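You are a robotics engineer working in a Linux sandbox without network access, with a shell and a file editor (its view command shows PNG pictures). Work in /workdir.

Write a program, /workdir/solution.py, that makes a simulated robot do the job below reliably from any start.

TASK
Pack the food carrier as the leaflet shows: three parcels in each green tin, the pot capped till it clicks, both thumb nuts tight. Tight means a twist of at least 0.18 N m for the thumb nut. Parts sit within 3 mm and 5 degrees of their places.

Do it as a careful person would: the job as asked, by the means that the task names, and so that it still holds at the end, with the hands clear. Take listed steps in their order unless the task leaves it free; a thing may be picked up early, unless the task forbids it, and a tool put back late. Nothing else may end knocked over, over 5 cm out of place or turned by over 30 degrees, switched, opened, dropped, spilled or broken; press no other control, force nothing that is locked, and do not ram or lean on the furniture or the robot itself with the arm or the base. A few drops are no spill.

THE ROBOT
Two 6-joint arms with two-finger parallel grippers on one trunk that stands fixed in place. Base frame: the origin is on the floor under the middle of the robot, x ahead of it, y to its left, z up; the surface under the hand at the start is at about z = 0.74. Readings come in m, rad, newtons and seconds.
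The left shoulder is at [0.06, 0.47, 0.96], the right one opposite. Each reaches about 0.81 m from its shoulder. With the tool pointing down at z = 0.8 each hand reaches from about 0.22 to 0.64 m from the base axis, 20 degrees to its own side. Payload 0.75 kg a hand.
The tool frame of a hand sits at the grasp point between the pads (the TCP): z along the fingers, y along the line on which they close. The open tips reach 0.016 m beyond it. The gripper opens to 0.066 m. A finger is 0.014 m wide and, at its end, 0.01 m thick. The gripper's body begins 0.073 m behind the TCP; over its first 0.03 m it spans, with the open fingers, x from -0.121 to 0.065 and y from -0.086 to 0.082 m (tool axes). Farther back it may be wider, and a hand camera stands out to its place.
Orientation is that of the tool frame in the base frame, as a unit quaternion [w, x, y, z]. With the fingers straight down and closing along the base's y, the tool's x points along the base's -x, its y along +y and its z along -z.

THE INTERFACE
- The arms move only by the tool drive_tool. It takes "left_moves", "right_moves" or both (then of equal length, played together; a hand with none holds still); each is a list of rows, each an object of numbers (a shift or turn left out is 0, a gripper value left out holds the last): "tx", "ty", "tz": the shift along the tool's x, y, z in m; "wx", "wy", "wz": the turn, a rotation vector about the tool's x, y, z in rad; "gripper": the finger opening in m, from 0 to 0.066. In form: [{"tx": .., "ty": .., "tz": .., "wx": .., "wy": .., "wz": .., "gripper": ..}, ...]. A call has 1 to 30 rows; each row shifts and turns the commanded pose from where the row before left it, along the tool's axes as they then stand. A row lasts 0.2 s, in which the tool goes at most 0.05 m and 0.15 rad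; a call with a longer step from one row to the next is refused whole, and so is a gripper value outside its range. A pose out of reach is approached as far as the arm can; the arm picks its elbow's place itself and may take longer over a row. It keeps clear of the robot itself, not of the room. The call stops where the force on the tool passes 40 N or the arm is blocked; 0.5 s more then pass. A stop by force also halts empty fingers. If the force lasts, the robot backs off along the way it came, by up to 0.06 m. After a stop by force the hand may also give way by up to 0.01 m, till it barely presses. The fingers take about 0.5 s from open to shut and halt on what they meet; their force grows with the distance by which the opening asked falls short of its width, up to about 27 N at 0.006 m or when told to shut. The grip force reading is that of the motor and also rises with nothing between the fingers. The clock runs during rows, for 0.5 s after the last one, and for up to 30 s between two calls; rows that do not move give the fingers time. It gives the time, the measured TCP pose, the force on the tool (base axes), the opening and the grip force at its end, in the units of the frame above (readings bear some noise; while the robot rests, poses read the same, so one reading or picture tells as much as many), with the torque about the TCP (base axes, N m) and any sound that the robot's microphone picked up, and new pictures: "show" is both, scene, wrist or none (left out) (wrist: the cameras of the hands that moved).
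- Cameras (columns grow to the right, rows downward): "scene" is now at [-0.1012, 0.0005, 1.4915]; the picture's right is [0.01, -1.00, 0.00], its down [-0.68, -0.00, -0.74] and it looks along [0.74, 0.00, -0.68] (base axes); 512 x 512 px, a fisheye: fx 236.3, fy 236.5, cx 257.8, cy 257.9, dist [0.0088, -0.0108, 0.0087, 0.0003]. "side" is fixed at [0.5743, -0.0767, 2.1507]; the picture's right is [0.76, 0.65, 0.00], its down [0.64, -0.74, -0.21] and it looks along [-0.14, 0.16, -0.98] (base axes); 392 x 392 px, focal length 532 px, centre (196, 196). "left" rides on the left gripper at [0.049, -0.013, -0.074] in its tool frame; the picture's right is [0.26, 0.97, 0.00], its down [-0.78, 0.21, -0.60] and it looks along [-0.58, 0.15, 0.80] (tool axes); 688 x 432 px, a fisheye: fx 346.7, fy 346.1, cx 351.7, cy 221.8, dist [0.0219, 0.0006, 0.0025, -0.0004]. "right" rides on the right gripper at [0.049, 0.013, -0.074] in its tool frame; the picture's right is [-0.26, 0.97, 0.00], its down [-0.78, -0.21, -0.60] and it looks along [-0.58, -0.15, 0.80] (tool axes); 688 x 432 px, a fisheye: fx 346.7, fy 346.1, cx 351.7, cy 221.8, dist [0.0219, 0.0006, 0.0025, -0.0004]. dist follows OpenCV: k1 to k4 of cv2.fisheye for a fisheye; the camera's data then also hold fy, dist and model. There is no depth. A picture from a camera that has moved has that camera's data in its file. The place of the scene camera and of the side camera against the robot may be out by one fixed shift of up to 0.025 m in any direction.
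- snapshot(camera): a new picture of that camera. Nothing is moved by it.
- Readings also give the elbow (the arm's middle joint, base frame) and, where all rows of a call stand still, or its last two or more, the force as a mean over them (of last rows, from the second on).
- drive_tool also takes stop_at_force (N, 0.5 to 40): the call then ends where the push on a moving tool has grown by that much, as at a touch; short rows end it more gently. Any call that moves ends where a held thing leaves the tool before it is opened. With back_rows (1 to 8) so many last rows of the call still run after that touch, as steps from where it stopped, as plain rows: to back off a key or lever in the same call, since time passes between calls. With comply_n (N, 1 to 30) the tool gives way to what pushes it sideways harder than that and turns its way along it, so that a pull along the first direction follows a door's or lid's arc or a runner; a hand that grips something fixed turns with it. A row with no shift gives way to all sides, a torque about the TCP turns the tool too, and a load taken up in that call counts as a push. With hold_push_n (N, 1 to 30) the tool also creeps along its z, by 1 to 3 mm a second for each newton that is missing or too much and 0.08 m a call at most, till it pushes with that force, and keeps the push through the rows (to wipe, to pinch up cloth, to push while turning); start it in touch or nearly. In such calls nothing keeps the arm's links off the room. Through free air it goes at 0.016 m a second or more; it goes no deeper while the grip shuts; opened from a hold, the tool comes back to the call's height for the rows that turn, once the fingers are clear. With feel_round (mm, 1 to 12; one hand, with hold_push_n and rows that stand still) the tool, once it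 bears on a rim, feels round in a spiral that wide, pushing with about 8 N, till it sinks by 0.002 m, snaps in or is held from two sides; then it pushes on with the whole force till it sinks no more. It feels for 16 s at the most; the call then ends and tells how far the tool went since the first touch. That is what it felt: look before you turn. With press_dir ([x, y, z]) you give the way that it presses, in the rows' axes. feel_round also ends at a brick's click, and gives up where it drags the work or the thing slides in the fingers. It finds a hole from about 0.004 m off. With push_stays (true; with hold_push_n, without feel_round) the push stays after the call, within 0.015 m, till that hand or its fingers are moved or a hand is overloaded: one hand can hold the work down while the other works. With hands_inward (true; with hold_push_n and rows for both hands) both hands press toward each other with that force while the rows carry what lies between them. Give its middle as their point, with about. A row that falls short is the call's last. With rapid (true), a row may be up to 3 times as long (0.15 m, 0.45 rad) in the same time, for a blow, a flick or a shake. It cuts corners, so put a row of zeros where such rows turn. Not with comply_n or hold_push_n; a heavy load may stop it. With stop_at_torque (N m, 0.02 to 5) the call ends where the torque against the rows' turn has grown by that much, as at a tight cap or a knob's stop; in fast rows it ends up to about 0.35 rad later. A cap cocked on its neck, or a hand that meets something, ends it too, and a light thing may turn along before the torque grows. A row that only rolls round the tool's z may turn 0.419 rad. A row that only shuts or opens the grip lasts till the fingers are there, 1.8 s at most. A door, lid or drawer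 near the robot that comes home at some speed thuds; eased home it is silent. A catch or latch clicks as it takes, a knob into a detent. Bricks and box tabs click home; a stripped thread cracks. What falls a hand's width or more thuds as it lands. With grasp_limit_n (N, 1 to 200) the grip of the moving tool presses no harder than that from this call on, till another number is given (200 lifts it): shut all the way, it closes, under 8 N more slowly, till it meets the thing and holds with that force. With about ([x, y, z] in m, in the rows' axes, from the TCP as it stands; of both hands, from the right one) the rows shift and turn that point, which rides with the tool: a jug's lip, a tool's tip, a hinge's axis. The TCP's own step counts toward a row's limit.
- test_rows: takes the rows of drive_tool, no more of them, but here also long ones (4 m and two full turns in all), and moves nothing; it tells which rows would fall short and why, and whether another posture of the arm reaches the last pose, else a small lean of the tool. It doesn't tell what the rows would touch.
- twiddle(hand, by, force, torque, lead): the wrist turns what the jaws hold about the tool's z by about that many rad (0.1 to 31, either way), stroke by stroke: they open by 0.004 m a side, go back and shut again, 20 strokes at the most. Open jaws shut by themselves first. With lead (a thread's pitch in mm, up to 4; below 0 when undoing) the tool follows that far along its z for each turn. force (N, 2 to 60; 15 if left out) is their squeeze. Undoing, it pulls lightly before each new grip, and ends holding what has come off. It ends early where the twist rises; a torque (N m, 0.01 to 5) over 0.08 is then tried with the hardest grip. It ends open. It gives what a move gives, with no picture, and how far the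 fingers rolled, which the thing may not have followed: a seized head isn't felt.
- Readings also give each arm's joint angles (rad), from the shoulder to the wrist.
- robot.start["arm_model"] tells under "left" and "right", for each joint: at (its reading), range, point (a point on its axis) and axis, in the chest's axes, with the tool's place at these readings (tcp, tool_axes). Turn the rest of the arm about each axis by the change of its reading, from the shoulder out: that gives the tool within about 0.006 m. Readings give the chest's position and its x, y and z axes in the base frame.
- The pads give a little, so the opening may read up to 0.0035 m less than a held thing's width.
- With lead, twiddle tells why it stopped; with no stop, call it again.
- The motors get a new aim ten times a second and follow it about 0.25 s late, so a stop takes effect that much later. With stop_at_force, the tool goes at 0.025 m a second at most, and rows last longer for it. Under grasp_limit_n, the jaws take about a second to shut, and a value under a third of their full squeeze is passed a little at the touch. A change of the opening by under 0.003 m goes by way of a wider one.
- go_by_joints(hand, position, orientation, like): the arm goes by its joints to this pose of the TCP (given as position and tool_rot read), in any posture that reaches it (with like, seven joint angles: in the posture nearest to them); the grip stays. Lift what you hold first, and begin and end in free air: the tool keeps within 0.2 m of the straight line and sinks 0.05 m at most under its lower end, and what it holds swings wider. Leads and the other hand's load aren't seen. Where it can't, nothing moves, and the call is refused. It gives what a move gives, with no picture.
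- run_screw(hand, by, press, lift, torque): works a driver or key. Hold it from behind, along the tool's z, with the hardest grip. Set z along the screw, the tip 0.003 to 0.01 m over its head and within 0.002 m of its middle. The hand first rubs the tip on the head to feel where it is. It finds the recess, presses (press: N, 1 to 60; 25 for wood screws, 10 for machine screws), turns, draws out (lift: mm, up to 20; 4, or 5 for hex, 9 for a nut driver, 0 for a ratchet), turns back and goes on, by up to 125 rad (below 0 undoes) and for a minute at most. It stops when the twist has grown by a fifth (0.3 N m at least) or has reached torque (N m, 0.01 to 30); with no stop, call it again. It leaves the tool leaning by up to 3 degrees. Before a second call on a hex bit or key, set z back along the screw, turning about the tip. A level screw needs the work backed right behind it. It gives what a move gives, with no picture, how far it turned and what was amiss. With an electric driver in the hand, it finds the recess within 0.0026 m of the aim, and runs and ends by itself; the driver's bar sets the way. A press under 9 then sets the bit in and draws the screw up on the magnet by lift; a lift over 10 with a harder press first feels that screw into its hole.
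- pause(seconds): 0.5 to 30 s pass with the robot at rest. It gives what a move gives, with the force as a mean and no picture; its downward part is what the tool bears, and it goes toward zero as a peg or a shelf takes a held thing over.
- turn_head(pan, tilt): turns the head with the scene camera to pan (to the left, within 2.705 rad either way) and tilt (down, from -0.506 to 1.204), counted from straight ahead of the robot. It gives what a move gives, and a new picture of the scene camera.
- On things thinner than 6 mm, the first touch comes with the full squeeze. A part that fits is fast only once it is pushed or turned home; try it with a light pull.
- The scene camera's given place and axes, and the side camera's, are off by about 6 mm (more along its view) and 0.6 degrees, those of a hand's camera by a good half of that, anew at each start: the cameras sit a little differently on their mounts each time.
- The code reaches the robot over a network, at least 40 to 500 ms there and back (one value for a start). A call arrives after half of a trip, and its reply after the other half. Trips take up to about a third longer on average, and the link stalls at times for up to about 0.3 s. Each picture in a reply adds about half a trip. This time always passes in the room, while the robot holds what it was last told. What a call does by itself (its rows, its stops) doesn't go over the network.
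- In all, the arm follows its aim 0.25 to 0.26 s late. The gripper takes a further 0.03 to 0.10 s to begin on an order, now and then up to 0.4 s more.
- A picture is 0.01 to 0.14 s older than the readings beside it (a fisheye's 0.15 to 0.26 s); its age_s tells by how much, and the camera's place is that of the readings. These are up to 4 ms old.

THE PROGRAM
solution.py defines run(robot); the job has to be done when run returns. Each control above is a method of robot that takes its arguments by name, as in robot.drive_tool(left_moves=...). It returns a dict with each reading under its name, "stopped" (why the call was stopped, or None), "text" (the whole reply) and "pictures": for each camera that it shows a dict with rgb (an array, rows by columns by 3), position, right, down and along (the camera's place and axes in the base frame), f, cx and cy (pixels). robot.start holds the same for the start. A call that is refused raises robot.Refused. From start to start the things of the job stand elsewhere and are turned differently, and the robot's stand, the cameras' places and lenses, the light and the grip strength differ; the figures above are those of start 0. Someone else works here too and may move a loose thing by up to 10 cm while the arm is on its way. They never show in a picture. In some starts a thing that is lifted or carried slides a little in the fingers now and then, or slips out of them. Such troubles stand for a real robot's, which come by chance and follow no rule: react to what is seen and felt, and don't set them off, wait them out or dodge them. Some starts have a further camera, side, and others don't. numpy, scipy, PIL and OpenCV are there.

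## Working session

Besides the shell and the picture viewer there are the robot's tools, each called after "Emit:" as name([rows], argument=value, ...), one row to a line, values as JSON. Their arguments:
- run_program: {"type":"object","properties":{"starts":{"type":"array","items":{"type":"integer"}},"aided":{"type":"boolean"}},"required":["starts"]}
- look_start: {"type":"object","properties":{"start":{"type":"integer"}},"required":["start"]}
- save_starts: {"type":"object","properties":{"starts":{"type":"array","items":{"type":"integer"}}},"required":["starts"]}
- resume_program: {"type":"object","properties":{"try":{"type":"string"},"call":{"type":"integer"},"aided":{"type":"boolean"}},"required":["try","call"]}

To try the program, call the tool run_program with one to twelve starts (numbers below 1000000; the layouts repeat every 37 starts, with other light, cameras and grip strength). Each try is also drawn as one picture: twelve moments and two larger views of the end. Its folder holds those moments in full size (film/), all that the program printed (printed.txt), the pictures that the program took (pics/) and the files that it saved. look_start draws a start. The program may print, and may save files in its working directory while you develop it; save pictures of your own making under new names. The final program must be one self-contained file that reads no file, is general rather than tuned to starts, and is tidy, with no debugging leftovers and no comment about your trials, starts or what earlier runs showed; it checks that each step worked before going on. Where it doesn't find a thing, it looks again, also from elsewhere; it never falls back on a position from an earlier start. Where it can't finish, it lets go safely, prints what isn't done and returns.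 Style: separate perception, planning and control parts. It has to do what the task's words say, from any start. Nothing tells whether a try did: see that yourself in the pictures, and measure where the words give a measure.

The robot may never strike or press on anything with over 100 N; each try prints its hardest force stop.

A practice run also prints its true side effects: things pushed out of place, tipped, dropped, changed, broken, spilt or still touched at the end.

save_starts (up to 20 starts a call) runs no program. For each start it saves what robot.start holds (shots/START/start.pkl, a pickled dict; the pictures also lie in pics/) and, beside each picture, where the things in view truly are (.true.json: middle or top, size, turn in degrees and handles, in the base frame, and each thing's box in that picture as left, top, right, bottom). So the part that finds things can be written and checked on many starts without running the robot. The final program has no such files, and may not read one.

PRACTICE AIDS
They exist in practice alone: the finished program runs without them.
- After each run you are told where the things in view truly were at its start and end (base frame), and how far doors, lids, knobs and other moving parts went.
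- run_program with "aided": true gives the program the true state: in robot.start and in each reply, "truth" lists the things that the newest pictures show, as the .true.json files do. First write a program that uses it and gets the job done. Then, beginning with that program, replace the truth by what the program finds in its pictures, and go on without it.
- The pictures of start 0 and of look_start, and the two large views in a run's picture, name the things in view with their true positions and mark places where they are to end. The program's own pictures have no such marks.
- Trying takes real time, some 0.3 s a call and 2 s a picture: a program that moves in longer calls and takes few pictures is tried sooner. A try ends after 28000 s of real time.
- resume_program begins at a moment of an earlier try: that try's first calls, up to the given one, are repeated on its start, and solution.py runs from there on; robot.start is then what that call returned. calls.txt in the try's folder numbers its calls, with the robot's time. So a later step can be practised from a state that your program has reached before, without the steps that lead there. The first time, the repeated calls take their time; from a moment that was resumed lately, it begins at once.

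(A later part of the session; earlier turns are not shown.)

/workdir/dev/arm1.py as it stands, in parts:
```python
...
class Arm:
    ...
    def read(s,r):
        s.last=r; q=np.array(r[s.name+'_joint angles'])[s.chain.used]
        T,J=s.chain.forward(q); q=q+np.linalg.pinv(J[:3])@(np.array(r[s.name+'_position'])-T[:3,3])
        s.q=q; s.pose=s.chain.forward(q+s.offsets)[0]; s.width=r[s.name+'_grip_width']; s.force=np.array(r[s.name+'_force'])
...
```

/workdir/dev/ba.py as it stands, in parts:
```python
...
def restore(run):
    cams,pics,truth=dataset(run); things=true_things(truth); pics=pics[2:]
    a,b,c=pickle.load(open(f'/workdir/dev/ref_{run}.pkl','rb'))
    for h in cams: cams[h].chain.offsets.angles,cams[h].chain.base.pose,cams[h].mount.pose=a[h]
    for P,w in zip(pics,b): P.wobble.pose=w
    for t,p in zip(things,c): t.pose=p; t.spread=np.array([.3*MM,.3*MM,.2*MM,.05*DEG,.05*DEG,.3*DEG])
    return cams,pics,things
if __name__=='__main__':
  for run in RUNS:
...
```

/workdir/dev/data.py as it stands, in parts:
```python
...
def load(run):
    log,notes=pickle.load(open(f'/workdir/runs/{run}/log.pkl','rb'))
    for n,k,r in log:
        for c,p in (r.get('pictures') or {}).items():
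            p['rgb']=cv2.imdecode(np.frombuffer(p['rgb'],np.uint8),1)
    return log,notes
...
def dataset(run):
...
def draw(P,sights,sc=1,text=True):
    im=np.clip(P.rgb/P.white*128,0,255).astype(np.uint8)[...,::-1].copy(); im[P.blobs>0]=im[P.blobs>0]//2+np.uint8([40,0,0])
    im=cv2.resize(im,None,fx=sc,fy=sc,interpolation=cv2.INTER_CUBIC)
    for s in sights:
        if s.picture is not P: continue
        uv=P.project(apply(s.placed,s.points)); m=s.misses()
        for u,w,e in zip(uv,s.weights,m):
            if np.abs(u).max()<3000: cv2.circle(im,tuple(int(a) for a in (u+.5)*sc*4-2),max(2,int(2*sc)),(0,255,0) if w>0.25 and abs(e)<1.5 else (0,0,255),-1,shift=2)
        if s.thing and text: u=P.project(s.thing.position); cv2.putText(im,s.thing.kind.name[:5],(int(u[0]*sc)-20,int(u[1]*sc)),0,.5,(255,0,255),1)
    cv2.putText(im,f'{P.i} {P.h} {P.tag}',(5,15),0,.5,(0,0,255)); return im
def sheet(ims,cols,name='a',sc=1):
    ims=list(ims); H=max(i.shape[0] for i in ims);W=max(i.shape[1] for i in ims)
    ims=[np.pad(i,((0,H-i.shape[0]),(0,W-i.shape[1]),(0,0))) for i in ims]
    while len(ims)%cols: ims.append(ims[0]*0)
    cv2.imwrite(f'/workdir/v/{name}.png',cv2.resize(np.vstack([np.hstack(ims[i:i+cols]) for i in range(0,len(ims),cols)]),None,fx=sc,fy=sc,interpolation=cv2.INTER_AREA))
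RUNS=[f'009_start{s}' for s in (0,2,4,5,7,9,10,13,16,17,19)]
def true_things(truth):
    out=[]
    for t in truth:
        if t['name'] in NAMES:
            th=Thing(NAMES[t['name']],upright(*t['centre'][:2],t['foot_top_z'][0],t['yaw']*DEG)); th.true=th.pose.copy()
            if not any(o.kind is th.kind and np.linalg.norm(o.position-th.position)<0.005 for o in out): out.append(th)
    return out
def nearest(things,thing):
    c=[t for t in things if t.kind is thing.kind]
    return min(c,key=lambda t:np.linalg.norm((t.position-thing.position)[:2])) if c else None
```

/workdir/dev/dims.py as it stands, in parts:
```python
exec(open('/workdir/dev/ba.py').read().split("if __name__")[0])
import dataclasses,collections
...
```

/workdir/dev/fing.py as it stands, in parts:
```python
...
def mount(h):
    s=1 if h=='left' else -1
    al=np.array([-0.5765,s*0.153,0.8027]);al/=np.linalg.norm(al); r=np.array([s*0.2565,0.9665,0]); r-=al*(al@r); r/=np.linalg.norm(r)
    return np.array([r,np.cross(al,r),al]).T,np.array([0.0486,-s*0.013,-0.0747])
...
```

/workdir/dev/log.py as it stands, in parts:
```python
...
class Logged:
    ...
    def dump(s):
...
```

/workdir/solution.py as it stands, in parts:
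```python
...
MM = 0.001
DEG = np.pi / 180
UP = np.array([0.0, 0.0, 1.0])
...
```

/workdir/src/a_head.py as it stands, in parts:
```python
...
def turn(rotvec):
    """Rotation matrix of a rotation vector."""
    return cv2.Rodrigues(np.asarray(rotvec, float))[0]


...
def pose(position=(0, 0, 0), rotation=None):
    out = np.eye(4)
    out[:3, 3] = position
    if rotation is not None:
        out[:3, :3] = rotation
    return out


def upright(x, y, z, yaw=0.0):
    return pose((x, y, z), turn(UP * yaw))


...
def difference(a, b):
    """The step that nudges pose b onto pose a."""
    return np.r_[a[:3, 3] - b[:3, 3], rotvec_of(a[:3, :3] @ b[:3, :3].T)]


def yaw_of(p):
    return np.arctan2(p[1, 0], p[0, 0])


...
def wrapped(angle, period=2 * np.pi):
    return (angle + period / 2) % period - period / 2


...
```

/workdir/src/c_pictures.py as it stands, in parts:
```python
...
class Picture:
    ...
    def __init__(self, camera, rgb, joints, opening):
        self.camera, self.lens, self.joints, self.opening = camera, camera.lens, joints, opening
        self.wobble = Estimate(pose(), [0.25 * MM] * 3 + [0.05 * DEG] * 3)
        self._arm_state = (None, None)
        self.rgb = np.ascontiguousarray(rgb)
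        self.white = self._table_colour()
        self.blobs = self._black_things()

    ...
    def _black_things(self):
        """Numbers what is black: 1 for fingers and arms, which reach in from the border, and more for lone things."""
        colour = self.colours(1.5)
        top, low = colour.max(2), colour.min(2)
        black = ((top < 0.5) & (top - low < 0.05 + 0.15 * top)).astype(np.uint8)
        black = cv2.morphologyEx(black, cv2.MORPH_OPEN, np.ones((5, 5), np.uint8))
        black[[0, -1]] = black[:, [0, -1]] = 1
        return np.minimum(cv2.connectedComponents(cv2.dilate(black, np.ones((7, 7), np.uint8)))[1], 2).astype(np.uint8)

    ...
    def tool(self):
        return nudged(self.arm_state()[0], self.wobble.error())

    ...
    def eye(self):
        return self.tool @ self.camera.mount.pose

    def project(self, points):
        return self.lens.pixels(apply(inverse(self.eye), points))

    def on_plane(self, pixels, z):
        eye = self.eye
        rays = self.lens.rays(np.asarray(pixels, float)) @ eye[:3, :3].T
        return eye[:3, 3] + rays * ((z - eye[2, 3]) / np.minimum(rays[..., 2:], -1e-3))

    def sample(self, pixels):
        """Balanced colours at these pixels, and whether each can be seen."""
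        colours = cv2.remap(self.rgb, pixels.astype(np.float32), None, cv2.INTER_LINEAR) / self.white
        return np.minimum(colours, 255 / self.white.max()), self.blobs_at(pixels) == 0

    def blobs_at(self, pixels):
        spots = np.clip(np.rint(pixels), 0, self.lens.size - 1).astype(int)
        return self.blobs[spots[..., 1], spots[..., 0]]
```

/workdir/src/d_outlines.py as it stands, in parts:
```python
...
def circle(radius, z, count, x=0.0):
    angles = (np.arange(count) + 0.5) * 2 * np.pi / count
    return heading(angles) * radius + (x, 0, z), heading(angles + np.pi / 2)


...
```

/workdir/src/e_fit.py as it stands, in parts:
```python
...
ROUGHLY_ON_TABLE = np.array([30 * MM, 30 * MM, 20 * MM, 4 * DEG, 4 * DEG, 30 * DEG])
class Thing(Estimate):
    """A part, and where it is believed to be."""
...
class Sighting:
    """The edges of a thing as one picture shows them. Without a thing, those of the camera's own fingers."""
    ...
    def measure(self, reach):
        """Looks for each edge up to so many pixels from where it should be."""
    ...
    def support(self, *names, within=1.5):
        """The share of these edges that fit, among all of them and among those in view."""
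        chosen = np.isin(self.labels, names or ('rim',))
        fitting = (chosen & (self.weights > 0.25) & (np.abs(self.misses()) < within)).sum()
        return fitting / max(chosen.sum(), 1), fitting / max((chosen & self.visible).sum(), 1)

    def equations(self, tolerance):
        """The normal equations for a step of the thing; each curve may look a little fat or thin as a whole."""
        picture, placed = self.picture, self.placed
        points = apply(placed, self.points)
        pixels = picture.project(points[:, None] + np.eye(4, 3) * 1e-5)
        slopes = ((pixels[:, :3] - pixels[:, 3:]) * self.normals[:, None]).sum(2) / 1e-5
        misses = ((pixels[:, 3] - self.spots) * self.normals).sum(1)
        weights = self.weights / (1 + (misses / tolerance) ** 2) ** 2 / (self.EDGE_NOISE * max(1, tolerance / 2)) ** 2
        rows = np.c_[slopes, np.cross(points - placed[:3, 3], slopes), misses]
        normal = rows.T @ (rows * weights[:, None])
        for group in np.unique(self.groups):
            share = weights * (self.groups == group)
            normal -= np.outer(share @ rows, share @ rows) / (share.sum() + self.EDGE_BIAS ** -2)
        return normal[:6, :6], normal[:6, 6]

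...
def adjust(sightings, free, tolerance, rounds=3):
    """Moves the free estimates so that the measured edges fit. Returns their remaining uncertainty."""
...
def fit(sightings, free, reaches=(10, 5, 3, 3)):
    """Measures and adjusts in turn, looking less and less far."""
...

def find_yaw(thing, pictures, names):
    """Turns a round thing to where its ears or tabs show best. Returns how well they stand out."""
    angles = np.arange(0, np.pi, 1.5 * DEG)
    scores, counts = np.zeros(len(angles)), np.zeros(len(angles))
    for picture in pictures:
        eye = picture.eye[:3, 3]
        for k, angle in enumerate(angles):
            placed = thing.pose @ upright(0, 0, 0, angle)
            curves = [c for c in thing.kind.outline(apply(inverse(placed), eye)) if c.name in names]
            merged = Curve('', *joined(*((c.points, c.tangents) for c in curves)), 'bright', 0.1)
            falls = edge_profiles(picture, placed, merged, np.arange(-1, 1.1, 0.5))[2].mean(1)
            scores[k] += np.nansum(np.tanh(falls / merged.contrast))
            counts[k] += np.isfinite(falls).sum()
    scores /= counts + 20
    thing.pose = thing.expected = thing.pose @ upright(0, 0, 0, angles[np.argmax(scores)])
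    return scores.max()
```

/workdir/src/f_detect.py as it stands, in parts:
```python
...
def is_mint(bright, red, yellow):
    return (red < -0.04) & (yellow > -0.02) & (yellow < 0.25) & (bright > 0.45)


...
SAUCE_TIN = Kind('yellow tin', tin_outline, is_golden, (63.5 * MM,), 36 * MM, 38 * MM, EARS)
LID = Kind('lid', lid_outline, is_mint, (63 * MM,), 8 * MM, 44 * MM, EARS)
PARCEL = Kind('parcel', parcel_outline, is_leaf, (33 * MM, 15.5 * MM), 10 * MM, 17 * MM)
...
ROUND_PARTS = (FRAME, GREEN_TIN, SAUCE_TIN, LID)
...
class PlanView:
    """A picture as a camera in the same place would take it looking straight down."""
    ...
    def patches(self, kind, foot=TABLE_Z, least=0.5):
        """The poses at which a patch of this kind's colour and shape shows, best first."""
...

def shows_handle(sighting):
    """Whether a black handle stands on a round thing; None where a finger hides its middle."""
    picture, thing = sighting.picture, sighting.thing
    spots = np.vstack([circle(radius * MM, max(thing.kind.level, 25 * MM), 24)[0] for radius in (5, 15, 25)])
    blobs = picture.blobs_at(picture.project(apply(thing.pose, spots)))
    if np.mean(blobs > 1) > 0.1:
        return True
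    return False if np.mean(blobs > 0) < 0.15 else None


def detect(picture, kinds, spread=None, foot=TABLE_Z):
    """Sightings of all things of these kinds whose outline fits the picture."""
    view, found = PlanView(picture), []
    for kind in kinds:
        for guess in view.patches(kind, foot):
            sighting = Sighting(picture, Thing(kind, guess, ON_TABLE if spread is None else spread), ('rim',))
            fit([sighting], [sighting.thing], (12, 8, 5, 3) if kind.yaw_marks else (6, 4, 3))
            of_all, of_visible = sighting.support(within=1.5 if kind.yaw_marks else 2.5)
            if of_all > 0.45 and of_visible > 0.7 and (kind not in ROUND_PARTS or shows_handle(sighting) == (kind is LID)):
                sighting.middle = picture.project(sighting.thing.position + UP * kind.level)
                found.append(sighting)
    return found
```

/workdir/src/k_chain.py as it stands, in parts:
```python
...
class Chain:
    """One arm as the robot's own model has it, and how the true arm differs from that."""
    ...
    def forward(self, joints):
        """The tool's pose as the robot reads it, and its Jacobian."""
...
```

```bash
cd /workdir; export OMP_NUM_THREADS=1 OPENBLAS_NUM_THREADS=1; cat > src/g_chart.py <<'E'


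# ======================================================================================
# Perception: the survey, which calibrates the arms and lists the parts
# ======================================================================================

def flat_distance(a, b):
    return np.linalg.norm((np.asarray(a) - b)[..., :2], axis=-1)


def middle_of(sighting):
    return sighting.picture.on_plane(sighting.middle, TABLE_Z + sighting.thing.kind.level)


def attach(members):
    """Makes these sightings show one and the same thing, which lies where they see it."""
    first = members[0].thing
    thing = Thing(first.kind, upright(*np.mean([middle_of(m) for m in members], 0)[:2], TABLE_Z, yaw_of(first.pose)), first.kind.spread)
    for member in members:
        if abs(wrapped(yaw_of(member.thing.pose) - yaw_of(thing.pose))) > np.pi / 2:
            member.points = member.points * (-1, -1, 1)
        member.thing = thing


def best_pairing(sightings, groups):
    """Pairs new sightings with known things, by the small shift and turn of the picture that pairs the most."""
    if not sightings or not groups:
        return {}
    new, known = np.array([middle_of(s) for s in sightings]), np.array([group[0].thing.position for group in groups])
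    alike = np.array([[s.thing.kind is group[0].thing.kind for group in groups] for s in sightings])
    best, pairs = 0.0, {}
    for i, j in zip(*np.nonzero(alike & (flat_distance(new[:, None], known) < 70 * MM))):
        for yaw in np.arange(-9, 10, 3) * DEG:
            moved = (new - new[i]) @ turn(UP * yaw).T + known[j]
            gaps = np.where(alike, flat_distance(moved[:, None], known), 1.0) / (10 * MM + 0.06 * flat_distance(new, new[i]))[:, None]
            score = np.maximum(1 - gaps.min(1) ** 2, 0).sum() - flat_distance(new[i], known[j]) / (80 * MM) - abs(yaw)
            if score > best:
                best, pairs = score, {k: int(gaps[k].argmin()) for k in range(len(new)) if gaps[k].min() < 1}
    return pairs


class Survey:
    """Pictures of the untouched table. Things that show in several of them tell where the cameras truly were."""

    def __init__(self, cameras):
        self.cameras, self.pictures, self.fingers, self.groups = cameras, [], [], []

    def add(self, picture):
        self.pictures.append(picture)
        self.fingers.append(Sighting(picture))
        own = [sighting for sighting in self.fingers if sighting.picture.camera is picture.camera]
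        fit(own, [picture.camera.mount], (40, 30, 20, 10, 5, 3))
        sightings = detect(picture, KINDS, ROUGHLY_ON_TABLE)
        pairs = best_pairing(sightings, self.groups)
        for k, sighting in enumerate(sightings):
            if k in pairs:
                self.groups[pairs[k]].append(sighting)
            else:
                self.groups.append([sighting])
        self._calibrate((20, 6, 2))
        self._regroup(10 * MM)

    def _calibrate(self, tolerances):
        for group in self.groups:
            attach(group)
        shared = [group for group in self.groups if len(group) > 1 or group[0].thing.kind in ROUND_PARTS]
        sightings, free = sum(shared, []), [group[0].thing for group in shared] + self._arm_estimates()
        for tolerance in tolerances:
            adjust(sightings, free, tolerance)

    def _arm_estimates(self):
        return [estimate for camera in self.cameras for estimate in (camera.chain.offsets, camera.chain.base)]

    def _regroup(self, gate):
        groups = []
        for sighting in sum(self.groups, []):
            near = [group for group in groups if group[0].thing.kind is sighting.thing.kind
                    and flat_distance(middle_of(group[0]), middle_of(sighting)) < gate]
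            if near:
                near[0].append(sighting)
            else:
                groups.append([sighting])
        self.groups = groups
        for group in groups:
            attach(group)

    def settle(self):
        """Checks each find against all pictures, refines everything together and returns the things that hold."""
        self._calibrate((4, 2))
        judged = []
        for group in self.groups:
            thing = group[0].thing
            fit(group, [thing], (4, 3))
            sightings = [Sighting(picture, thing, ('rim',)) for picture in self.pictures if picture.looks_down_on(thing.position)]
            verdicts = [sighting.verdict() for sighting in sightings]
            judged.append((sum(verdicts), thing, [sighting for sighting, verdict in zip(sightings, verdicts) if verdict > 0]))
        things, sightings = [], []
        for votes, thing, showing in sorted(judged, key=lambda entry: -entry[0]):
            if votes > 0 and all(flat_distance(thing.position, other.position) > 0.8 * (min(thing.kind.half_size) + min(other.kind.half_size))
                                 for other in things):
                thing.votes = votes
                things.append(thing)
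                sightings += showing
        free = things + self._arm_estimates() + [camera.mount for camera in self.cameras] + [picture.wobble for picture in self.pictures]
        fit(sightings + self.fingers, free, (4, 3))
        for thing in things:
            if thing.kind.yaw_marks:
                pictures = [sighting.picture for sighting in sightings if sighting.thing is thing]
                find_yaw(thing, pictures)
                for sighting in sightings:
                    if sighting.thing is thing:
                        sighting.names = None
        fit(sightings + self.fingers, free, (4, 3))
        self.sightings = sightings
        return things
E
python3 - <<'E'
def sub(p,*pairs):
    s=open(p).read()
    for a,b in pairs:
        assert a in s,(p,a); s=s.replace(a,b)
    open(p,'w').write(s)
sub('src/c_pictures.py',("    def on_plane(self","""    def looks_down_on(self, point):
        way = point - self.eye[:3, 3]
        return np.hypot(way[0], way[1]) < -1.5 * way[2]

    def on_plane(self"""))
sub('src/e_fit.py',("    def equations(self",'''    def verdict(self):
        """1 if the picture shows the thing where it is believed to be, -1 if it shows that it isn't there, else 0."""
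        self.measure(3)
        of_all, of_visible = self.support(within=2.0)
        if of_all > 0.4 and of_visible > 0.7:
            return 1
        return -1 if of_visible < 0.45 and self.visible[self.labels == 'rim'].mean() > 0.6 else 0

    def equations(self'''),("def find_yaw(thing, pictures, names):","def find_yaw(thing, pictures):"),("if c.name in names]\n            merged","if c.name in thing.kind.yaw_marks]\n            merged"),("np.arange(0, np.pi, 1.5 * DEG)","np.arange(0, np.pi, 2 * DEG)"))
E
cat > dev/t3.py <<'E'
exec(open('/workdir/dev/data.py').read())
for run in (RUNS if len(sys.argv)<2 else RUNS[int(sys.argv[1])::2]):
    t=time.time(); cams,pics,truth=dataset(run); T=true_things(truth)
    sv=Survey(list(cams.values()))
    for P in pics:
        if P.tag in('survey','start'): sv.add(P)
    t1=time.time(); things=sv.settle()
    print(run,len(sv.pictures),'offs',*[c.chain.offsets.angles/DEG for c in cams.values()],round(t1-t),round(time.time()-t1))
    o=[];hit=set(); D=np.median([th.position-nearest(T,th).position for th in things],0)
    for th in things:
        n=nearest(T,th); d=(th.position-n.position-D)*1e3
        if np.hypot(*d[:2])<15: hit.add(id(n))
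        o.append(f"{th.kind.name[:3]}{th.votes}"+(f"({d[0]:.0f},{d[1]:.0f}"+(f",{wrapped(yaw_of(th.pose)-yaw_of(n.pose),np.pi)/DEG:.0f}d)" if th.kind.yaw_marks or th.kind is PARCEL else ')') if np.hypot(*d[:2])<15 else '[FALSE]'))
    print('   ',D*1e3,' '.join(sorted(o)),'| missed',[t.kind.name for t in T if id(t) not in hit])
    fr=[t for t in things if t.kind is FRAME][0]; o=[]
    for P in pics:
        if P.tag=='frame':
            th=Thing(FRAME,fr.pose,[5*MM,5*MM,.5*MM,.1*DEG,.1*DEG,3*DEG]); s=Sighting(P,th); fit([s],[th],(6,4,3)); d=difference(th.pose,fr.pose); o.append(np.r_[d[:3]*1e3,d[5]/DEG])
    print('    frame looks',*o)
    pickle.dump(({h:(c.chain.offsets.angles,c.chain.base.pose,c.mount.pose) for h,c in cams.items()},[(t.kind.name,t.pose) for t in things]),open(f'/workdir/dev/sv_{run}.pkl','wb'))
E
python3 dev/t3.py 0 > /tmp/o0 & python3 dev/t3.py 1 > /tmp/o1; wait; cat /tmp/o0 /tmp/o1
```

```text
009_start0 13 offs [ 1.29  0.03 -0.54 -4.42  0.28 -0.75] [0.07 0.02 0.05 0.5  0.72 0.94] 14 8
    [-1.84  2.63 -0.02] cap4(1,0) fra4(-0,-0,-0d) gre4(-1,0,0d) gre5(-1,0,0d) lid6(-0,-0,0d) par3(2,1,0d) par4(0,-0,0d) par4(1,1,-0d) par4(1,1,0d) par5(0,-1,0d) par7(-0,-0,0d) pot2(-1,1) thu3(1,-0) thu4(0,0) yel7(-0,-0,-0d) | missed []
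    frame looks [-0.39 -0.07 -0.35  0.09] [-0.03 -0.63 -0.16  0.01] [-0.15 -0.23 -0.09  0.22]
009_start4 13 offs [ 1.29 -0.21 -0.39 -3.6   1.3  -2.22] [ 0.46  0.1  -0.27 -1.11  2.37  1.66] 13 7
    [-5.12  0.91  0.01] cap4(-2,1) fra5(-1,-0,1d) gre2(-0,-0,0d) gre5(-1,-1,0d) lid4(0,-0,-0d) par2(0,1,-1d) par4(0,0,0d) par5(1,0,-0d) par5(1,0,0d) par6(-0,1,-0d) par6(0,-0,-0d) pot5(0,0) thu2(0,0) thu5(-1,-0) yel6(-0,-1,0d) | missed []
    frame looks [-0.01 -0.12 -0.33  0.08] [-0.12  0.01  0.17 -0.04] [-0.22  0.02 -0.3   0.16]
009_start7 13 offs [ 1.08  0.17 -0.06 -2.17 -3.36 -4.75] [-0.13  0.02 -0.3  -0.61  1.31  1.  ] 13 7
    [ 4.57 -1.3  -0.24] cap3(-2,0) fra4(2,1,-1d) gre4(4,-1,-0d) gre5(3,2,-1d) lid6(1,-1,-0d) par4(-1,1,-1d) par4(0,0,0d) par5(-1,-1,-1d) par5(-1,0,-0d) par5(1,0,0d) par8(0,1,-0d) pot3(-2,-1) thu3(-1,-1) thu3(-2,-1) yel6(3,-0,-0d) | missed []
    frame looks [ 0.08  0.09 -0.04 -0.03] [-0.06  0.19  0.17 -0.12] [-0.1   0.2  -0.24  0.06]
009_start10 13 offs [ 0.01  0.31  0.02 -0.18 -0.45  1.23] [-0.56  0.01 -0.13  2.48  0.27  1.26] 15 9
    [ 0.4   1.77 -0.58] cap4(1,0) fra9(-0,0,-0d) gre4(-0,0,0d) gre5(-1,-0,-0d) lid6(0,-0,0d) par10(0,-0,1d) par2(-1,1,1d) par4(1,0,1d) par8(-0,0,-0d) par8(-1,-0,1d) par8(0,-0,0d) pot4(0,-0) thu3(1,-0) thu6(1,0) yel7(-0,0,0d) | missed []
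    frame looks [-0.65  0.02 -0.02  0.08] [0.12 0.07 0.17 0.01] [-0.04  0.07 -0.05  0.09]
009_start16 13 offs [-0.32 -0.15 -0.68  0.26  3.8  -3.  ] [ 1.47  0.12 -0.27 -3.59 -1.75  5.97] 14 7
    [-0.46  0.11 -0.76] cap4(1,-0) fra3(-2,0,0d) gre5(-2,1,0d) gre7(-2,-0,1d) par2(-0,-0,1d) par3(-0,-0,-0d) par4(-0,2,-0d) par4(0,-0,1d) par4(2,1,1d) par5(1,0,0d) pot4(1,-0) thu2(1,-1) thu4(1,1) yel8(-1,0,-0d) | missed ['lid']
    frame looks [ 0.04  0.16 -0.6   0.07] [-0.12 -0.02 -0.5  -0.12] [ 0.68  0.56 -0.16  0.1 ]
009_start19 13 offs [-0.62 -0.19 -0.28  2.58  1.39 -2.91] [ 0.19  0.23  0.   -1.31 -0.09 -4.47] 14 5
    [-1.9  -2.85 -0.33] cap5(-0,-0) gre3(2,0,0d) gre5(2,1,-0d) lid5(0,-0,-0d) par5(-0,-1,-1d) par5(-1,-1,-0d) par5(0,0,-1d) par6(0,0,-0d) par8(0,0,0d) pot2(-0,1) thu3(-1,-1) thu4(-0,0) yel7(1,-1,-1d) | missed ['frame', 'parcel']
009_start2 13 offs [ 0.31 -0.02  0.12  0.04 -0.58 -2.33] [ 1.32  0.62 -0.27 -4.46 -0.63  2.61] 14 8
    [ 1.97 -3.5  -0.42] cap5(-2,-0) fra8(1,1,-0d) gre4(2,-0,-1d) gre8(3,1,0d) lid5(0,-1,-0d) par3(0,0,-0d) par4(-1,1,-1d) par4(0,0,0d) par4(1,0,-0d) par5(-0,0,-0d) par5(-1,0,0d) pot3(-1,-2) thu2(-2,-0) thu4(-1,-0) yel7(1,-0,-0d) | missed []
    frame looks [-0.24 -0.03  0.28  0.  ] [-0.48  0.45  0.2  -0.09] [-0.11  0.18  0.14  0.24]
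009_start5 13 offs [-0.3   0.18 -0.16  0.84  2.77  1.36] [ 0.19  0.15 -0.12  0.03  1.2   2.48] 13 7
    [-5.77  0.51 -0.07] cap4(1,-1) fra6(-0,0,0d) gre4(-1,0,0d) gre6(-1,-0,0d) lid5(0,0,0d) par2(0,-0,-0d) par2(1,-1,0d) par4(-0,0,0d) par5(0,0,1d) par5(1,-0,0d) par7(-0,0,-0d) pot4(0,-1) thu2(1,0) thu8(-0,-0) yel7(-1,0,0d) | missed []
    frame looks [ 0.01 -0.36 -0.46  0.12] [-0.26 -0.42  0.05 -0.03] [ 0.31 -0.07  0.12  0.04]
009_start9 13 offs [-0.4   0.23 -0.17  2.32 -2.34 -4.65] [-0.86  0.33  0.1   2.09 -0.37 -0.77] 14 8
    [ 4.07 -1.39 -0.27] cap2[FALSE] cap4(-2,-2) fra7(1,-0,0d) gre4(2,-1,-0d) gre8(2,0,0d) lid6(1,-1,-0d) par2(-1,0,0d) par3(1,-1,-0d) par4(-0,-0,-0d) par4(-1,0,-1d) par5(-0,1,-1d) par5(0,0,-1d) pot4(-2,0) thu3(-2,0) thu5(0,-1) yel7(2,-1,-0d) | missed []
    frame looks [-0.01 -0.32  0.3   0.02] [-0.11 -0.24 -0.01  0.12] [-1.19 -0.93  0.15 -0.4 ]
009_start13 13 offs [-0.15  0.16 -0.24  1.11  0.21  0.97] [ 0.59  0.52  0.04 -1.84 -1.22 -3.41] 17 8
    [ 2.12 -1.49  0.02] cap5(-1,0) fra5(1,0,-1d) gre3(2,-0,-0d) gre6(2,1,-0d) lid6(0,-1,-0d) par4(0,1,0d) par5(-2,-1,-0d) par7(-0,0,-1d) par7(1,0,-1d) par8(0,-0,-0d) par9(-0,-1,-0d) pot4(-1,1) thu5(-0,-1) thu6(-0,0) yel5(1,-0,-1d) | missed []
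    frame looks [-0.    0.27 -0.18  0.05] [-0.02  0.29 -0.13 -0.  ] [ 0.25  1.45  0.3  -0.11]
009_start17 13 offs [-0.56 -0.26  0.16  2.09 -0.03 -1.  ] [ 0.35  0.1   0.01 -0.99 -1.63  4.27] 16 8
    [ 2.37 -1.63 -0.3 ] cap4(0,0) fra4(0,-0,0d) gre4(0,0,-0d) gre7(-0,0,-0d) lid3(0,0,-0d) par3(-1,-0,0d) par3(-1,0,-1d) par5(-0,-1,-1d) par5(0,0,-0d) par6(1,0,-0d) par7(-0,-0,-0d) thu1[FALSE] thu3(-0,-0) thu5(0,-1) yel7(0,-0,-0d) | missed ['pot']
    frame looks [-0.11  0.4  -0.03 -0.09] [-0.09  0.45  0.06 -0.08] [ 0.3   0.24  0.06 -0.01]Traceback (most recent call last):
  File "/workdir/dev/t3.py", line 15, in <module>
    fr=[t for t in things if t.kind is FRAME][0]; o=[]
       ~~~~~~~~~~~~~~~~~~~~~~~~~~~~~~~~~~~~~~^^^
IndexError: list index out of range
```

```bash
cd /workdir; export OMP_NUM_THREADS=1 OPENBLAS_NUM_THREADS=1; rm -f v/a.png; cat > dev/t9.py <<'E'
exec(open('/workdir/dev/ba.py').read().split("if __name__")[0])
ims=[]
for run,kind in (('009_start16',LID),('009_start19',FRAME),('009_start17',POT)):
    cams,pics,things=restore(run); t=[t for t in things if t.kind is kind][0]
    for P in pics:
        if P.tag!='survey' or not P.looks_down_on(t.position): continue
        s=Sighting(P,t,('rim',)); v=s.verdict(); u=P.project(t.position)
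        if s.visible.mean()<0.3: continue
        pv=PlanView(P); g=[np.round(flat_distance(p[:3,3],t.position)*1e3) for p in pv.patches(kind)]
        print(run,P.i,v,np.round(s.support(),2),g,shows_handle(s),P.white)
        R=int(max(kind.half_size)*1.6*347/np.linalg.norm(t.position-P.eye[:3,3]))
        ims.append(cv2.resize(cv2.getRectSubPix(draw(P,[s],1,False),(2*R,2*R),tuple(u)),(200,200)))
sheet(ims,7)
E
python3 dev/t9.py
```

```text
009_start16 13 1 [0.53 0.84] [np.float64(5.0), np.float64(492.0)] False [ 83.54  93.28 102.8 ]
009_start16 18 1 [0.44 0.95] [np.float64(4.0)] None [ 89.34  98.35 108.33]
009_start16 20 1 [0.71 0.94] [np.float64(3.0)] False [104.7  115.16 126.26]
009_start16 23 1 [0.93 0.93] [np.float64(4.0)] False [102.38 112.58 123.59]
009_start16 27 1 [1. 1.] [np.float64(2.0)] False [108.62 119.47 130.99]
009_start19 4 1 [0.86 0.97] [np.float64(0.0)] False [133.62 146.69 150.33]
009_start19 6 1 [0.56 0.81] [np.float64(3.0)] None [113.74 125.47 128.43]
009_start19 8 -1 [0.37 0.43] [np.float64(2.0)] False [101.26 111.53 114.19]
009_start19 10 1 [0.54 1.  ] [np.float64(2.0)] None [113.45 124.68 127.47]
009_start19 14 0 [0.56 0.56] [np.float64(1.0), np.float64(217.0)] False [113.18 124.32 126.75]
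009_start19 16 1 [0.64 0.98] [np.float64(1.0)] None [120.12 131.98 134.75]
009_start19 28 1 [0.5 1. ] [np.float64(1.0)] None [153.07 162.09 163.7 ]
```

View /workdir/v/a.png

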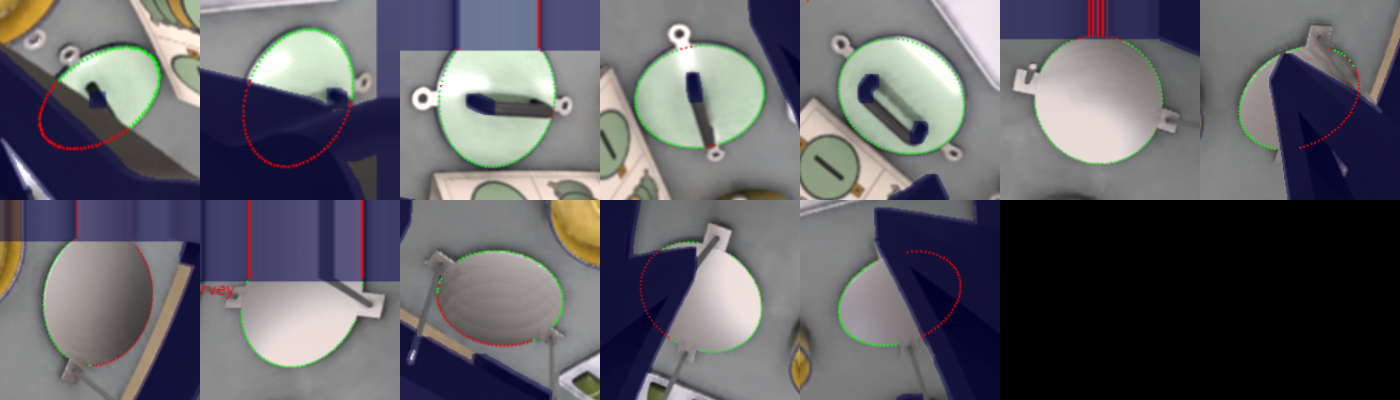

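```bash
cd /workdir; export OMP_NUM_THREADS=1 OPENBLAS_NUM_THREADS=1; rm -f v/a.png; python3 - <<'E'
def sub(p,*pairs):
    s=open(p).read()
    for a,b in pairs:
        assert a in s,(p,a); s=s.replace(a,b)
    open(p,'w').write(s)
s=open('src/f_detect.py').read()
i,j=s.index('def shows_handle('),s.index('def detect(')
open('src/f_detect.py','w').write(s[:i]+s[j:])
sub('src/f_detect.py',(" and (kind not in ROUND_PARTS or shows_handle(sighting) == (kind is LID))",""),("of_visible > 0.7:","of_visible > 0.65:"),
("""(yellow < 0.25) & (bright > 0.45)
""","""(yellow < 0.25) & (bright > 0.45) & (bright < 1.3)


def is_pale_mint(bright, red, yellow):
    return (red < -0.025) & (yellow > -0.02) & (yellow < 0.2) & (bright > 1.12)
"""),("lid_outline, is_mint","lid_outline, is_pale_mint"))
sub('src/e_fit.py',("of_visible > 0.7:","of_visible > 0.65:"),("of_visible < 0.45 and","of_visible < 0.35 and"))
sub('src/c_pictures.py',("self.blobs = self._black_things()","self.blocked = self._black_things()"),
('''"""Numbers what is black: 1 for fingers and arms, which reach in from the border, and more for lone things."""''','''"""Where fingers, arms or the lid's handle hide what lies behind them."""'''),
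("return np.minimum(cv2.connectedComponents(cv2.dilate(black, np.ones((7, 7), np.uint8)))[1], 2).astype(np.uint8)","return cv2.dilate(black, np.ones((7, 7), np.uint8)) > 0"),
("self.blobs_at(pixels) == 0","self.clear(pixels)"),("def blobs_at(self, pixels):","def clear(self, pixels):"),("return self.blobs[spots","return ~self.blocked[spots"))
sub('dev/data.py',("P.blobs>0","P.blocked"))
E
sed -i 's/^    fr=\[t/    if 0: fr=[t/; /^    for P in pics:$/{n;/P.tag==.frame./s/P.tag==.frame./0/}; s/^    print(.    frame looks.*$//' dev/t3.py
python3 dev/t3.py 0 > /tmp/o0 & python3 dev/t3.py 1 > /tmp/o1; wait; cat /tmp/o0 /tmp/o1 | sed 's/([^)]*)//g' | grep -v offs
cat > dev/t10.py <<'E'
exec(open('/workdir/dev/ba.py').read().split("if __name__")[0])
ims=[]
for run in RUNS[:6]:
    cams,pics,things=restore(run)
    x,y=np.mgrid[0.1:0.9:.003,-0.65:0.85:.003]; G=np.stack([x,y,0*x+TABLE_Z],-1); L=[]
    for P in pics:
        if P.tag!='survey': continue
        c,cl=P.sample(P.project(G)); d=G-P.eye[:3,3]; cl&=np.hypot(d[...,0],d[...,1])<-1.7*d[...,2]; L.append(np.where(cl[...,None],c,np.nan))
    M=np.nan_to_num(np.nanmedian(L,0)); im=np.clip(M*120,0,255).astype(np.uint8)[::-1,::-1,::-1].copy()
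    for sy in (.47,-.47):
        for r in (.58,): cv2.circle(im,(int((0.85-sy)/.003),int((0.9-.06)/.003)),int(r/.003),(0,0,255),1)
    ims.append(im)
sheet(ims,2,sc=1.4)
E
python3 dev/t10.py 2>/dev/null
```

```text
    [-1.41  2.8   0.01] cap4 fra5 gre4 gre5 lid9 par3 par4 par4 par4 par5 par7 pot2 thu3 thu4 yel8 | missed []
    [-4.85  1.07 -0.03] cap4 fra6 gre2 gre6 lid4 par2 par4 par5 par5 par6 par6 pot5 thu2 thu5 yel6 | missed []
    [ 4.52 -1.1  -0.13] cap3 fra4 gre5 gre5 lid6 par4 par4 par5 par5 par6 par8 pot3 thu3 thu3 yel7 | missed []
    [ 0.5   1.62 -0.57] cap4 fra9 gre4 gre5 lid6 par10 par4 par4 par8 par8 par8 pot4 thu3 thu6 yel7 | missed []
    [-0.99  0.1  -0.38] cap4 fra6 gre5 gre7 lid7 par2 par3 par4 par4 par5 par5 pot4 thu1[FALSE] thu1[FALSE] thu2 thu4 yel8 | missed []
    [-1.88 -2.65 -0.52] cap5 fra6 gre3 gre4 lid6 par1[FALSE] par5 par5 par5 par6 par8 pot2 thu3 thu4 yel7 | missed ['parcel']
    [ 1.94 -3.59 -0.46] cap5 fra8 gre3 gre8 lid6 par3 par4 par4 par4 par5 par5 pot3 thu2 thu4 yel7 | missed []
    [-5.93  0.55 -0.19] cap4 fra7 gre4 gre6 lid5 par2 par2 par4 par5 par5 par8 pot4 thu2 thu8 yel7 | missed []
    [ 4.03 -1.44 -0.33] cap2[FALSE] cap4 fra7 gre5 gre8 lid6 par2 par3 par4 par5 par5 par5 pot4 thu3 thu5 yel7 | missed []
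    [ 1.96 -1.33 -0.05] cap5 fra9 gre4 gre6 lid7 par4 par5 par6 par7 par8 par9 pot4 thu5 thu6 yel6 | missed []
    [ 2.54 -1.71 -0.25] cap4 fra6 gre5 gre7 lid5 par1[FALSE] par3 par3 par5 par5 par6 par7 thu1[FALSE] thu3 thu5 yel7 | missed ['pot']
```

View /workdir/v/a.png

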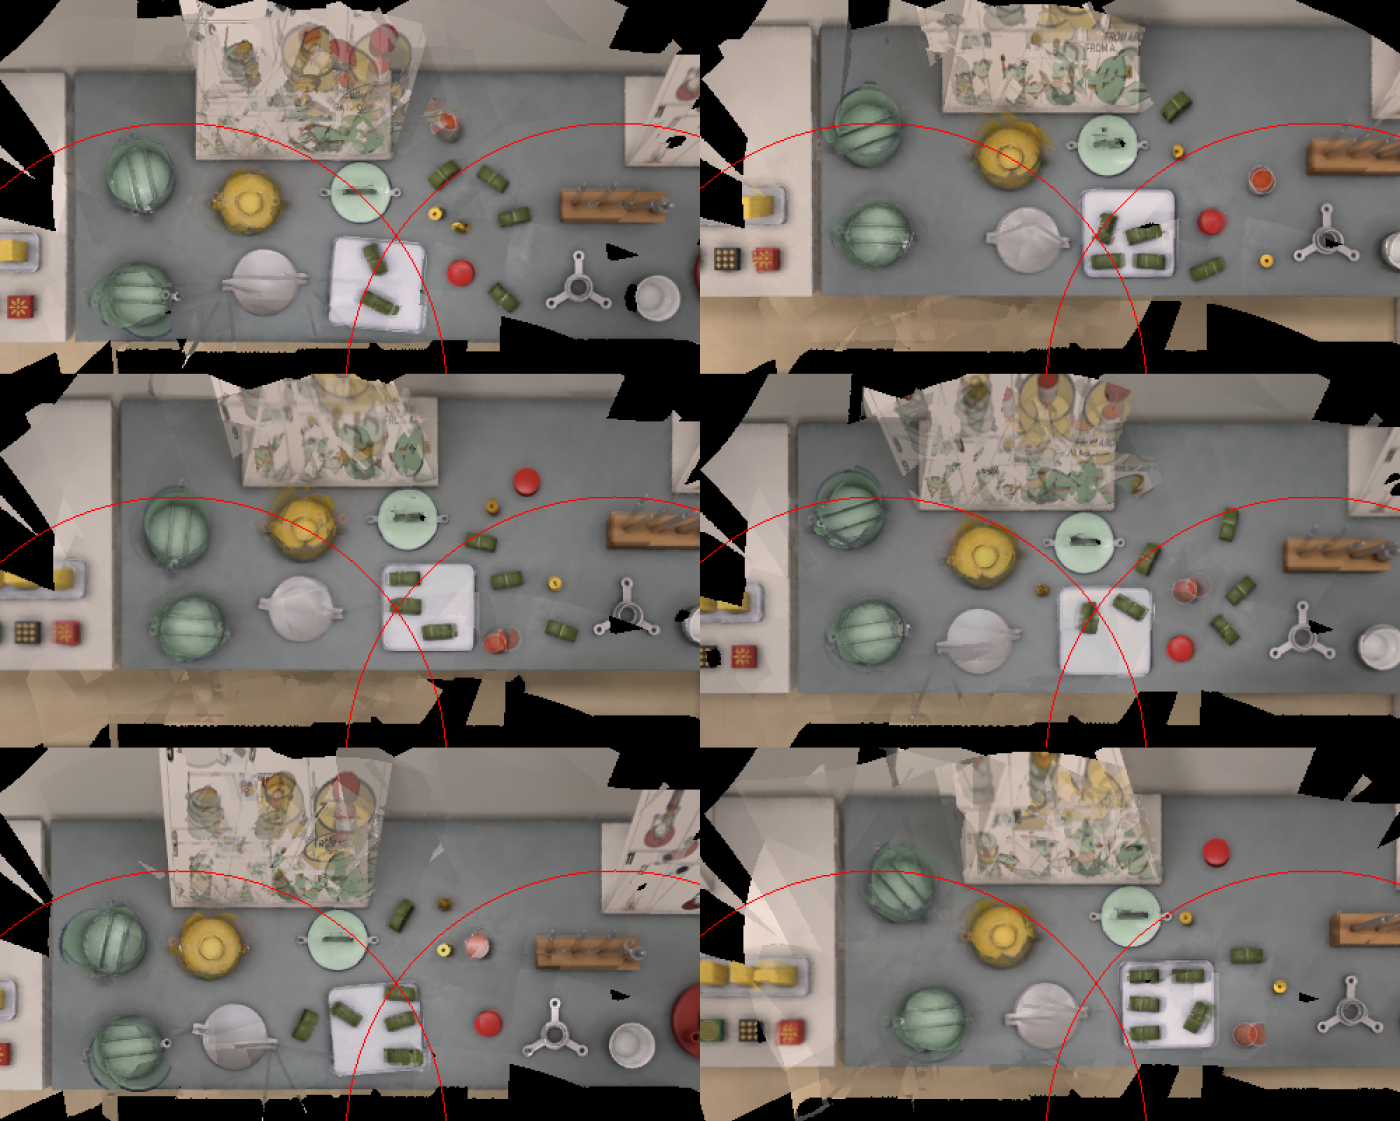

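```bash
cd /workdir; cat > /tmp/a.py <<'E'
exec(open('/workdir/dev/data.py').read())
np.set_printoptions(precision=4)
st=pickle.load(open('shots/0/start.pkl','rb'))
print([k for k in st]); print(st['chest position'],st['chest axes'])
for h in ('left','right'):
    ch=Chain(st['arm_model'][h],pose((0,0,.96))); print(ch.limits.T/DEG); print(ch.rest/DEG); print(np.c_[ch.points,ch.axes]); print(ch.tool[:3,3]); print(np.linalg.norm(np.diff(np.vstack([ch.points,ch.tool[:3,3]]),axis=0),axis=1))
L=np.linalg.norm(ch.points[4]-ch.tool[:3,3])
for q3 in range(-10,160,10):
    q=ch.rest.copy(); q[2]=q3*DEG; T=ch.forward(q)[0]; print(q3,round(np.linalg.norm(T[:3,3]-L*T[:3,2]-ch.shoulder),4),end='; ')
E
python3 /tmp/a.py; grep -h -i "short\|ik" runs/009_*/printed.txt | cut -c1-260 | head -20
```

```text
['stopped', 'text', 'time_s', 'left_position', 'left_tool_rot', 'left_force', 'left_wrist_torque', 'left_grip_width', 'left_finger_force', 'left_joint angles', 'left_elbow', 'right_position', 'right_tool_rot', 'right_force', 'right_wrist_torque', 'right_grip_width', 'right_finger_force', 'right_joint angles', 'right_elbow', 'chest position', 'chest axes', 'head pan, tilt', 'pictures', 'arm_model']
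[0.0001, 0.0, 0.9599] [[1.0, -0.0002, 0.0], [0.0002, 1.0, 0.0], [0.0, 0.0, 1.0]]
[[-175.0002 -103.9999    2.0002 -175.0002 -105.0002 -175.0002]
 [ 175.0002   70.      178.0002  175.0002  125.9997  175.0002]]
[14.8797  7.9899 82.8698 -0.0699 90.01   14.6402]
[[ 0.06    0.47    0.9119  0.      0.     -1.    ]
 [ 0.06    0.47    0.96    0.2568  0.9665  0.    ]
 [ 0.1573  0.4442  1.2488  0.2568  0.9665  0.    ]
 [ 0.3506  0.3928  1.2458 -0.9664  0.2567  0.0149]
 [ 0.4472  0.3671  1.2443  0.2568  0.9665  0.0013]
 [ 0.4457  0.3677  1.1396  0.0142 -0.0051  0.9999]]
[0.4444 0.3682 1.0446]
[0.0481 0.3058 0.2    0.1    0.1047 0.095 ]
[[-175.0002 -103.9999    2.0002 -175.0002 -105.0002 -175.0002]
 [ 175.0002   70.      178.0002  175.0002  125.9997  175.0002]]
[ 55.5901  34.9097  45.4098   0.0602 100.7002  55.3798]
[[ 0.06   -0.47    0.912   0.      0.      1.    ]
 [ 0.06   -0.47    0.96   -0.825   0.5651  0.    ]
 [ 0.1846 -0.2881  1.1719 -0.825   0.5651  0.    ]
 [ 0.296  -0.1254  1.2055  0.5571  0.8133  0.1681]
 [ 0.3518 -0.0441  1.2223 -0.8251  0.565   0.001 ]
 [ 0.3506 -0.0456  1.1176 -0.0109 -0.0142 -0.9998]]
[ 0.3496 -0.0469  1.0226]
[0.048  0.3058 0.2    0.1    0.1047 0.095 ]
-10 0.5954; 0 0.6029; 10 0.6058; 20 0.604; 30 0.5977; 40 0.5868; 50 0.5714; 60 0.5517; 70 0.5278; 80 0.4999; 90 0.4682; 100 0.4329; 110 0.3943; 120 0.3528; 130 0.3085; 140 0.2619; 150 0.2133; [ 0.4  -0.08  0.96] right hand would fall short: row 4, 5, 6 (row 4: joint 6 at its end (1 is at the shoulder); short by 0.005 m and 0.14 rad; another posture of the arm reaches the last pose)
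[ 0.32 -0.03  1.02] right hand would fall short: row 4, 5, 6, 7, 8 (row 4: joint 6 at its end (1 is at the shoulder); short by 0.006 m and 0.122 rad; another posture of the arm reaches the last pose)
no ik [0.27268983 0.17537667 0.99748928]
no ik [ 0.60352104 -0.12359072  0.8575416 ]
[ 0.4  -0.08  0.96] right hand would fall short: row 4, 5, 6 (row 4: joint 6 at its end (1 is at the shoulder); short by 0.005 m and 0.14 rad; another posture of the arm reaches the last pose)
[ 0.32 -0.03  1.02] right hand would fall short: row 4, 5, 6, 7, 8 (row 4: joint 6 at its end (1 is at the shoulder); short by 0.006 m and 0.122 rad; another posture of the arm reaches the last pose)
no ik [0.34380226 0.21543189 0.99748928]
no ik [ 0.64239308 -0.052923    0.8535416 ]
no ik [0.54607476 0.125      0.93232008]
[ 0.4  -0.08  0.96] right hand would fall short: row 4, 5, 6 (row 4: joint 6 at its end (1 is at the shoulder); short by 0.005 m and 0.14 rad; another posture of the arm reaches the last pose)
[ 0.32 -0.03  1.02] right hand would fall short: row 4, 5, 6, 7, 8 (row 4: joint 6 at its end (1 is at the shoulder); short by 0.006 m and 0.122 rad; another posture of the arm reaches the last pose)
no ik [0.29543756 0.15740572 0.99748928]
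no ik [ 0.63349605 -0.17588712  0.8535416 ]
no ik [0.49607476 0.075      0.93232008]
[ 0.4  -0.08  0.96] right hand would fall short: row 4, 5, 6 (row 4: joint 6 at its end (1 is at the shoulder); short by 0.004 m and 0.14 rad; another posture of the arm reaches the last pose)
[ 0.32 -0.03  1.02] right hand would fall short: row 4, 5, 6, 7, 8 (row 4: joint 6 at its end (1 is at the shoulder); short by 0.006 m and 0.122 rad; another posture of the arm reaches the last pose)
no ik [ 0.44607476 -0.025       0.93232008]
[ 0.4  -0.08  0.96] right hand would fall short: row 4, 5, 6 (row 4: joint 6 at its end (1 is at the shoulder); short by 0.005 m and 0.14 rad; another posture of the arm reaches the last pose)
[ 0.32 -0.03  1.02] right hand would fall short: row 4, 5, 6, 7, 8 (row 4: joint 6 at its end (1 is at the shoulder); short by 0.006 m and 0.122 rad; another posture of the arm reaches the last pose)
no ik [ 0.44607476 -0.025       0.93232008]
```

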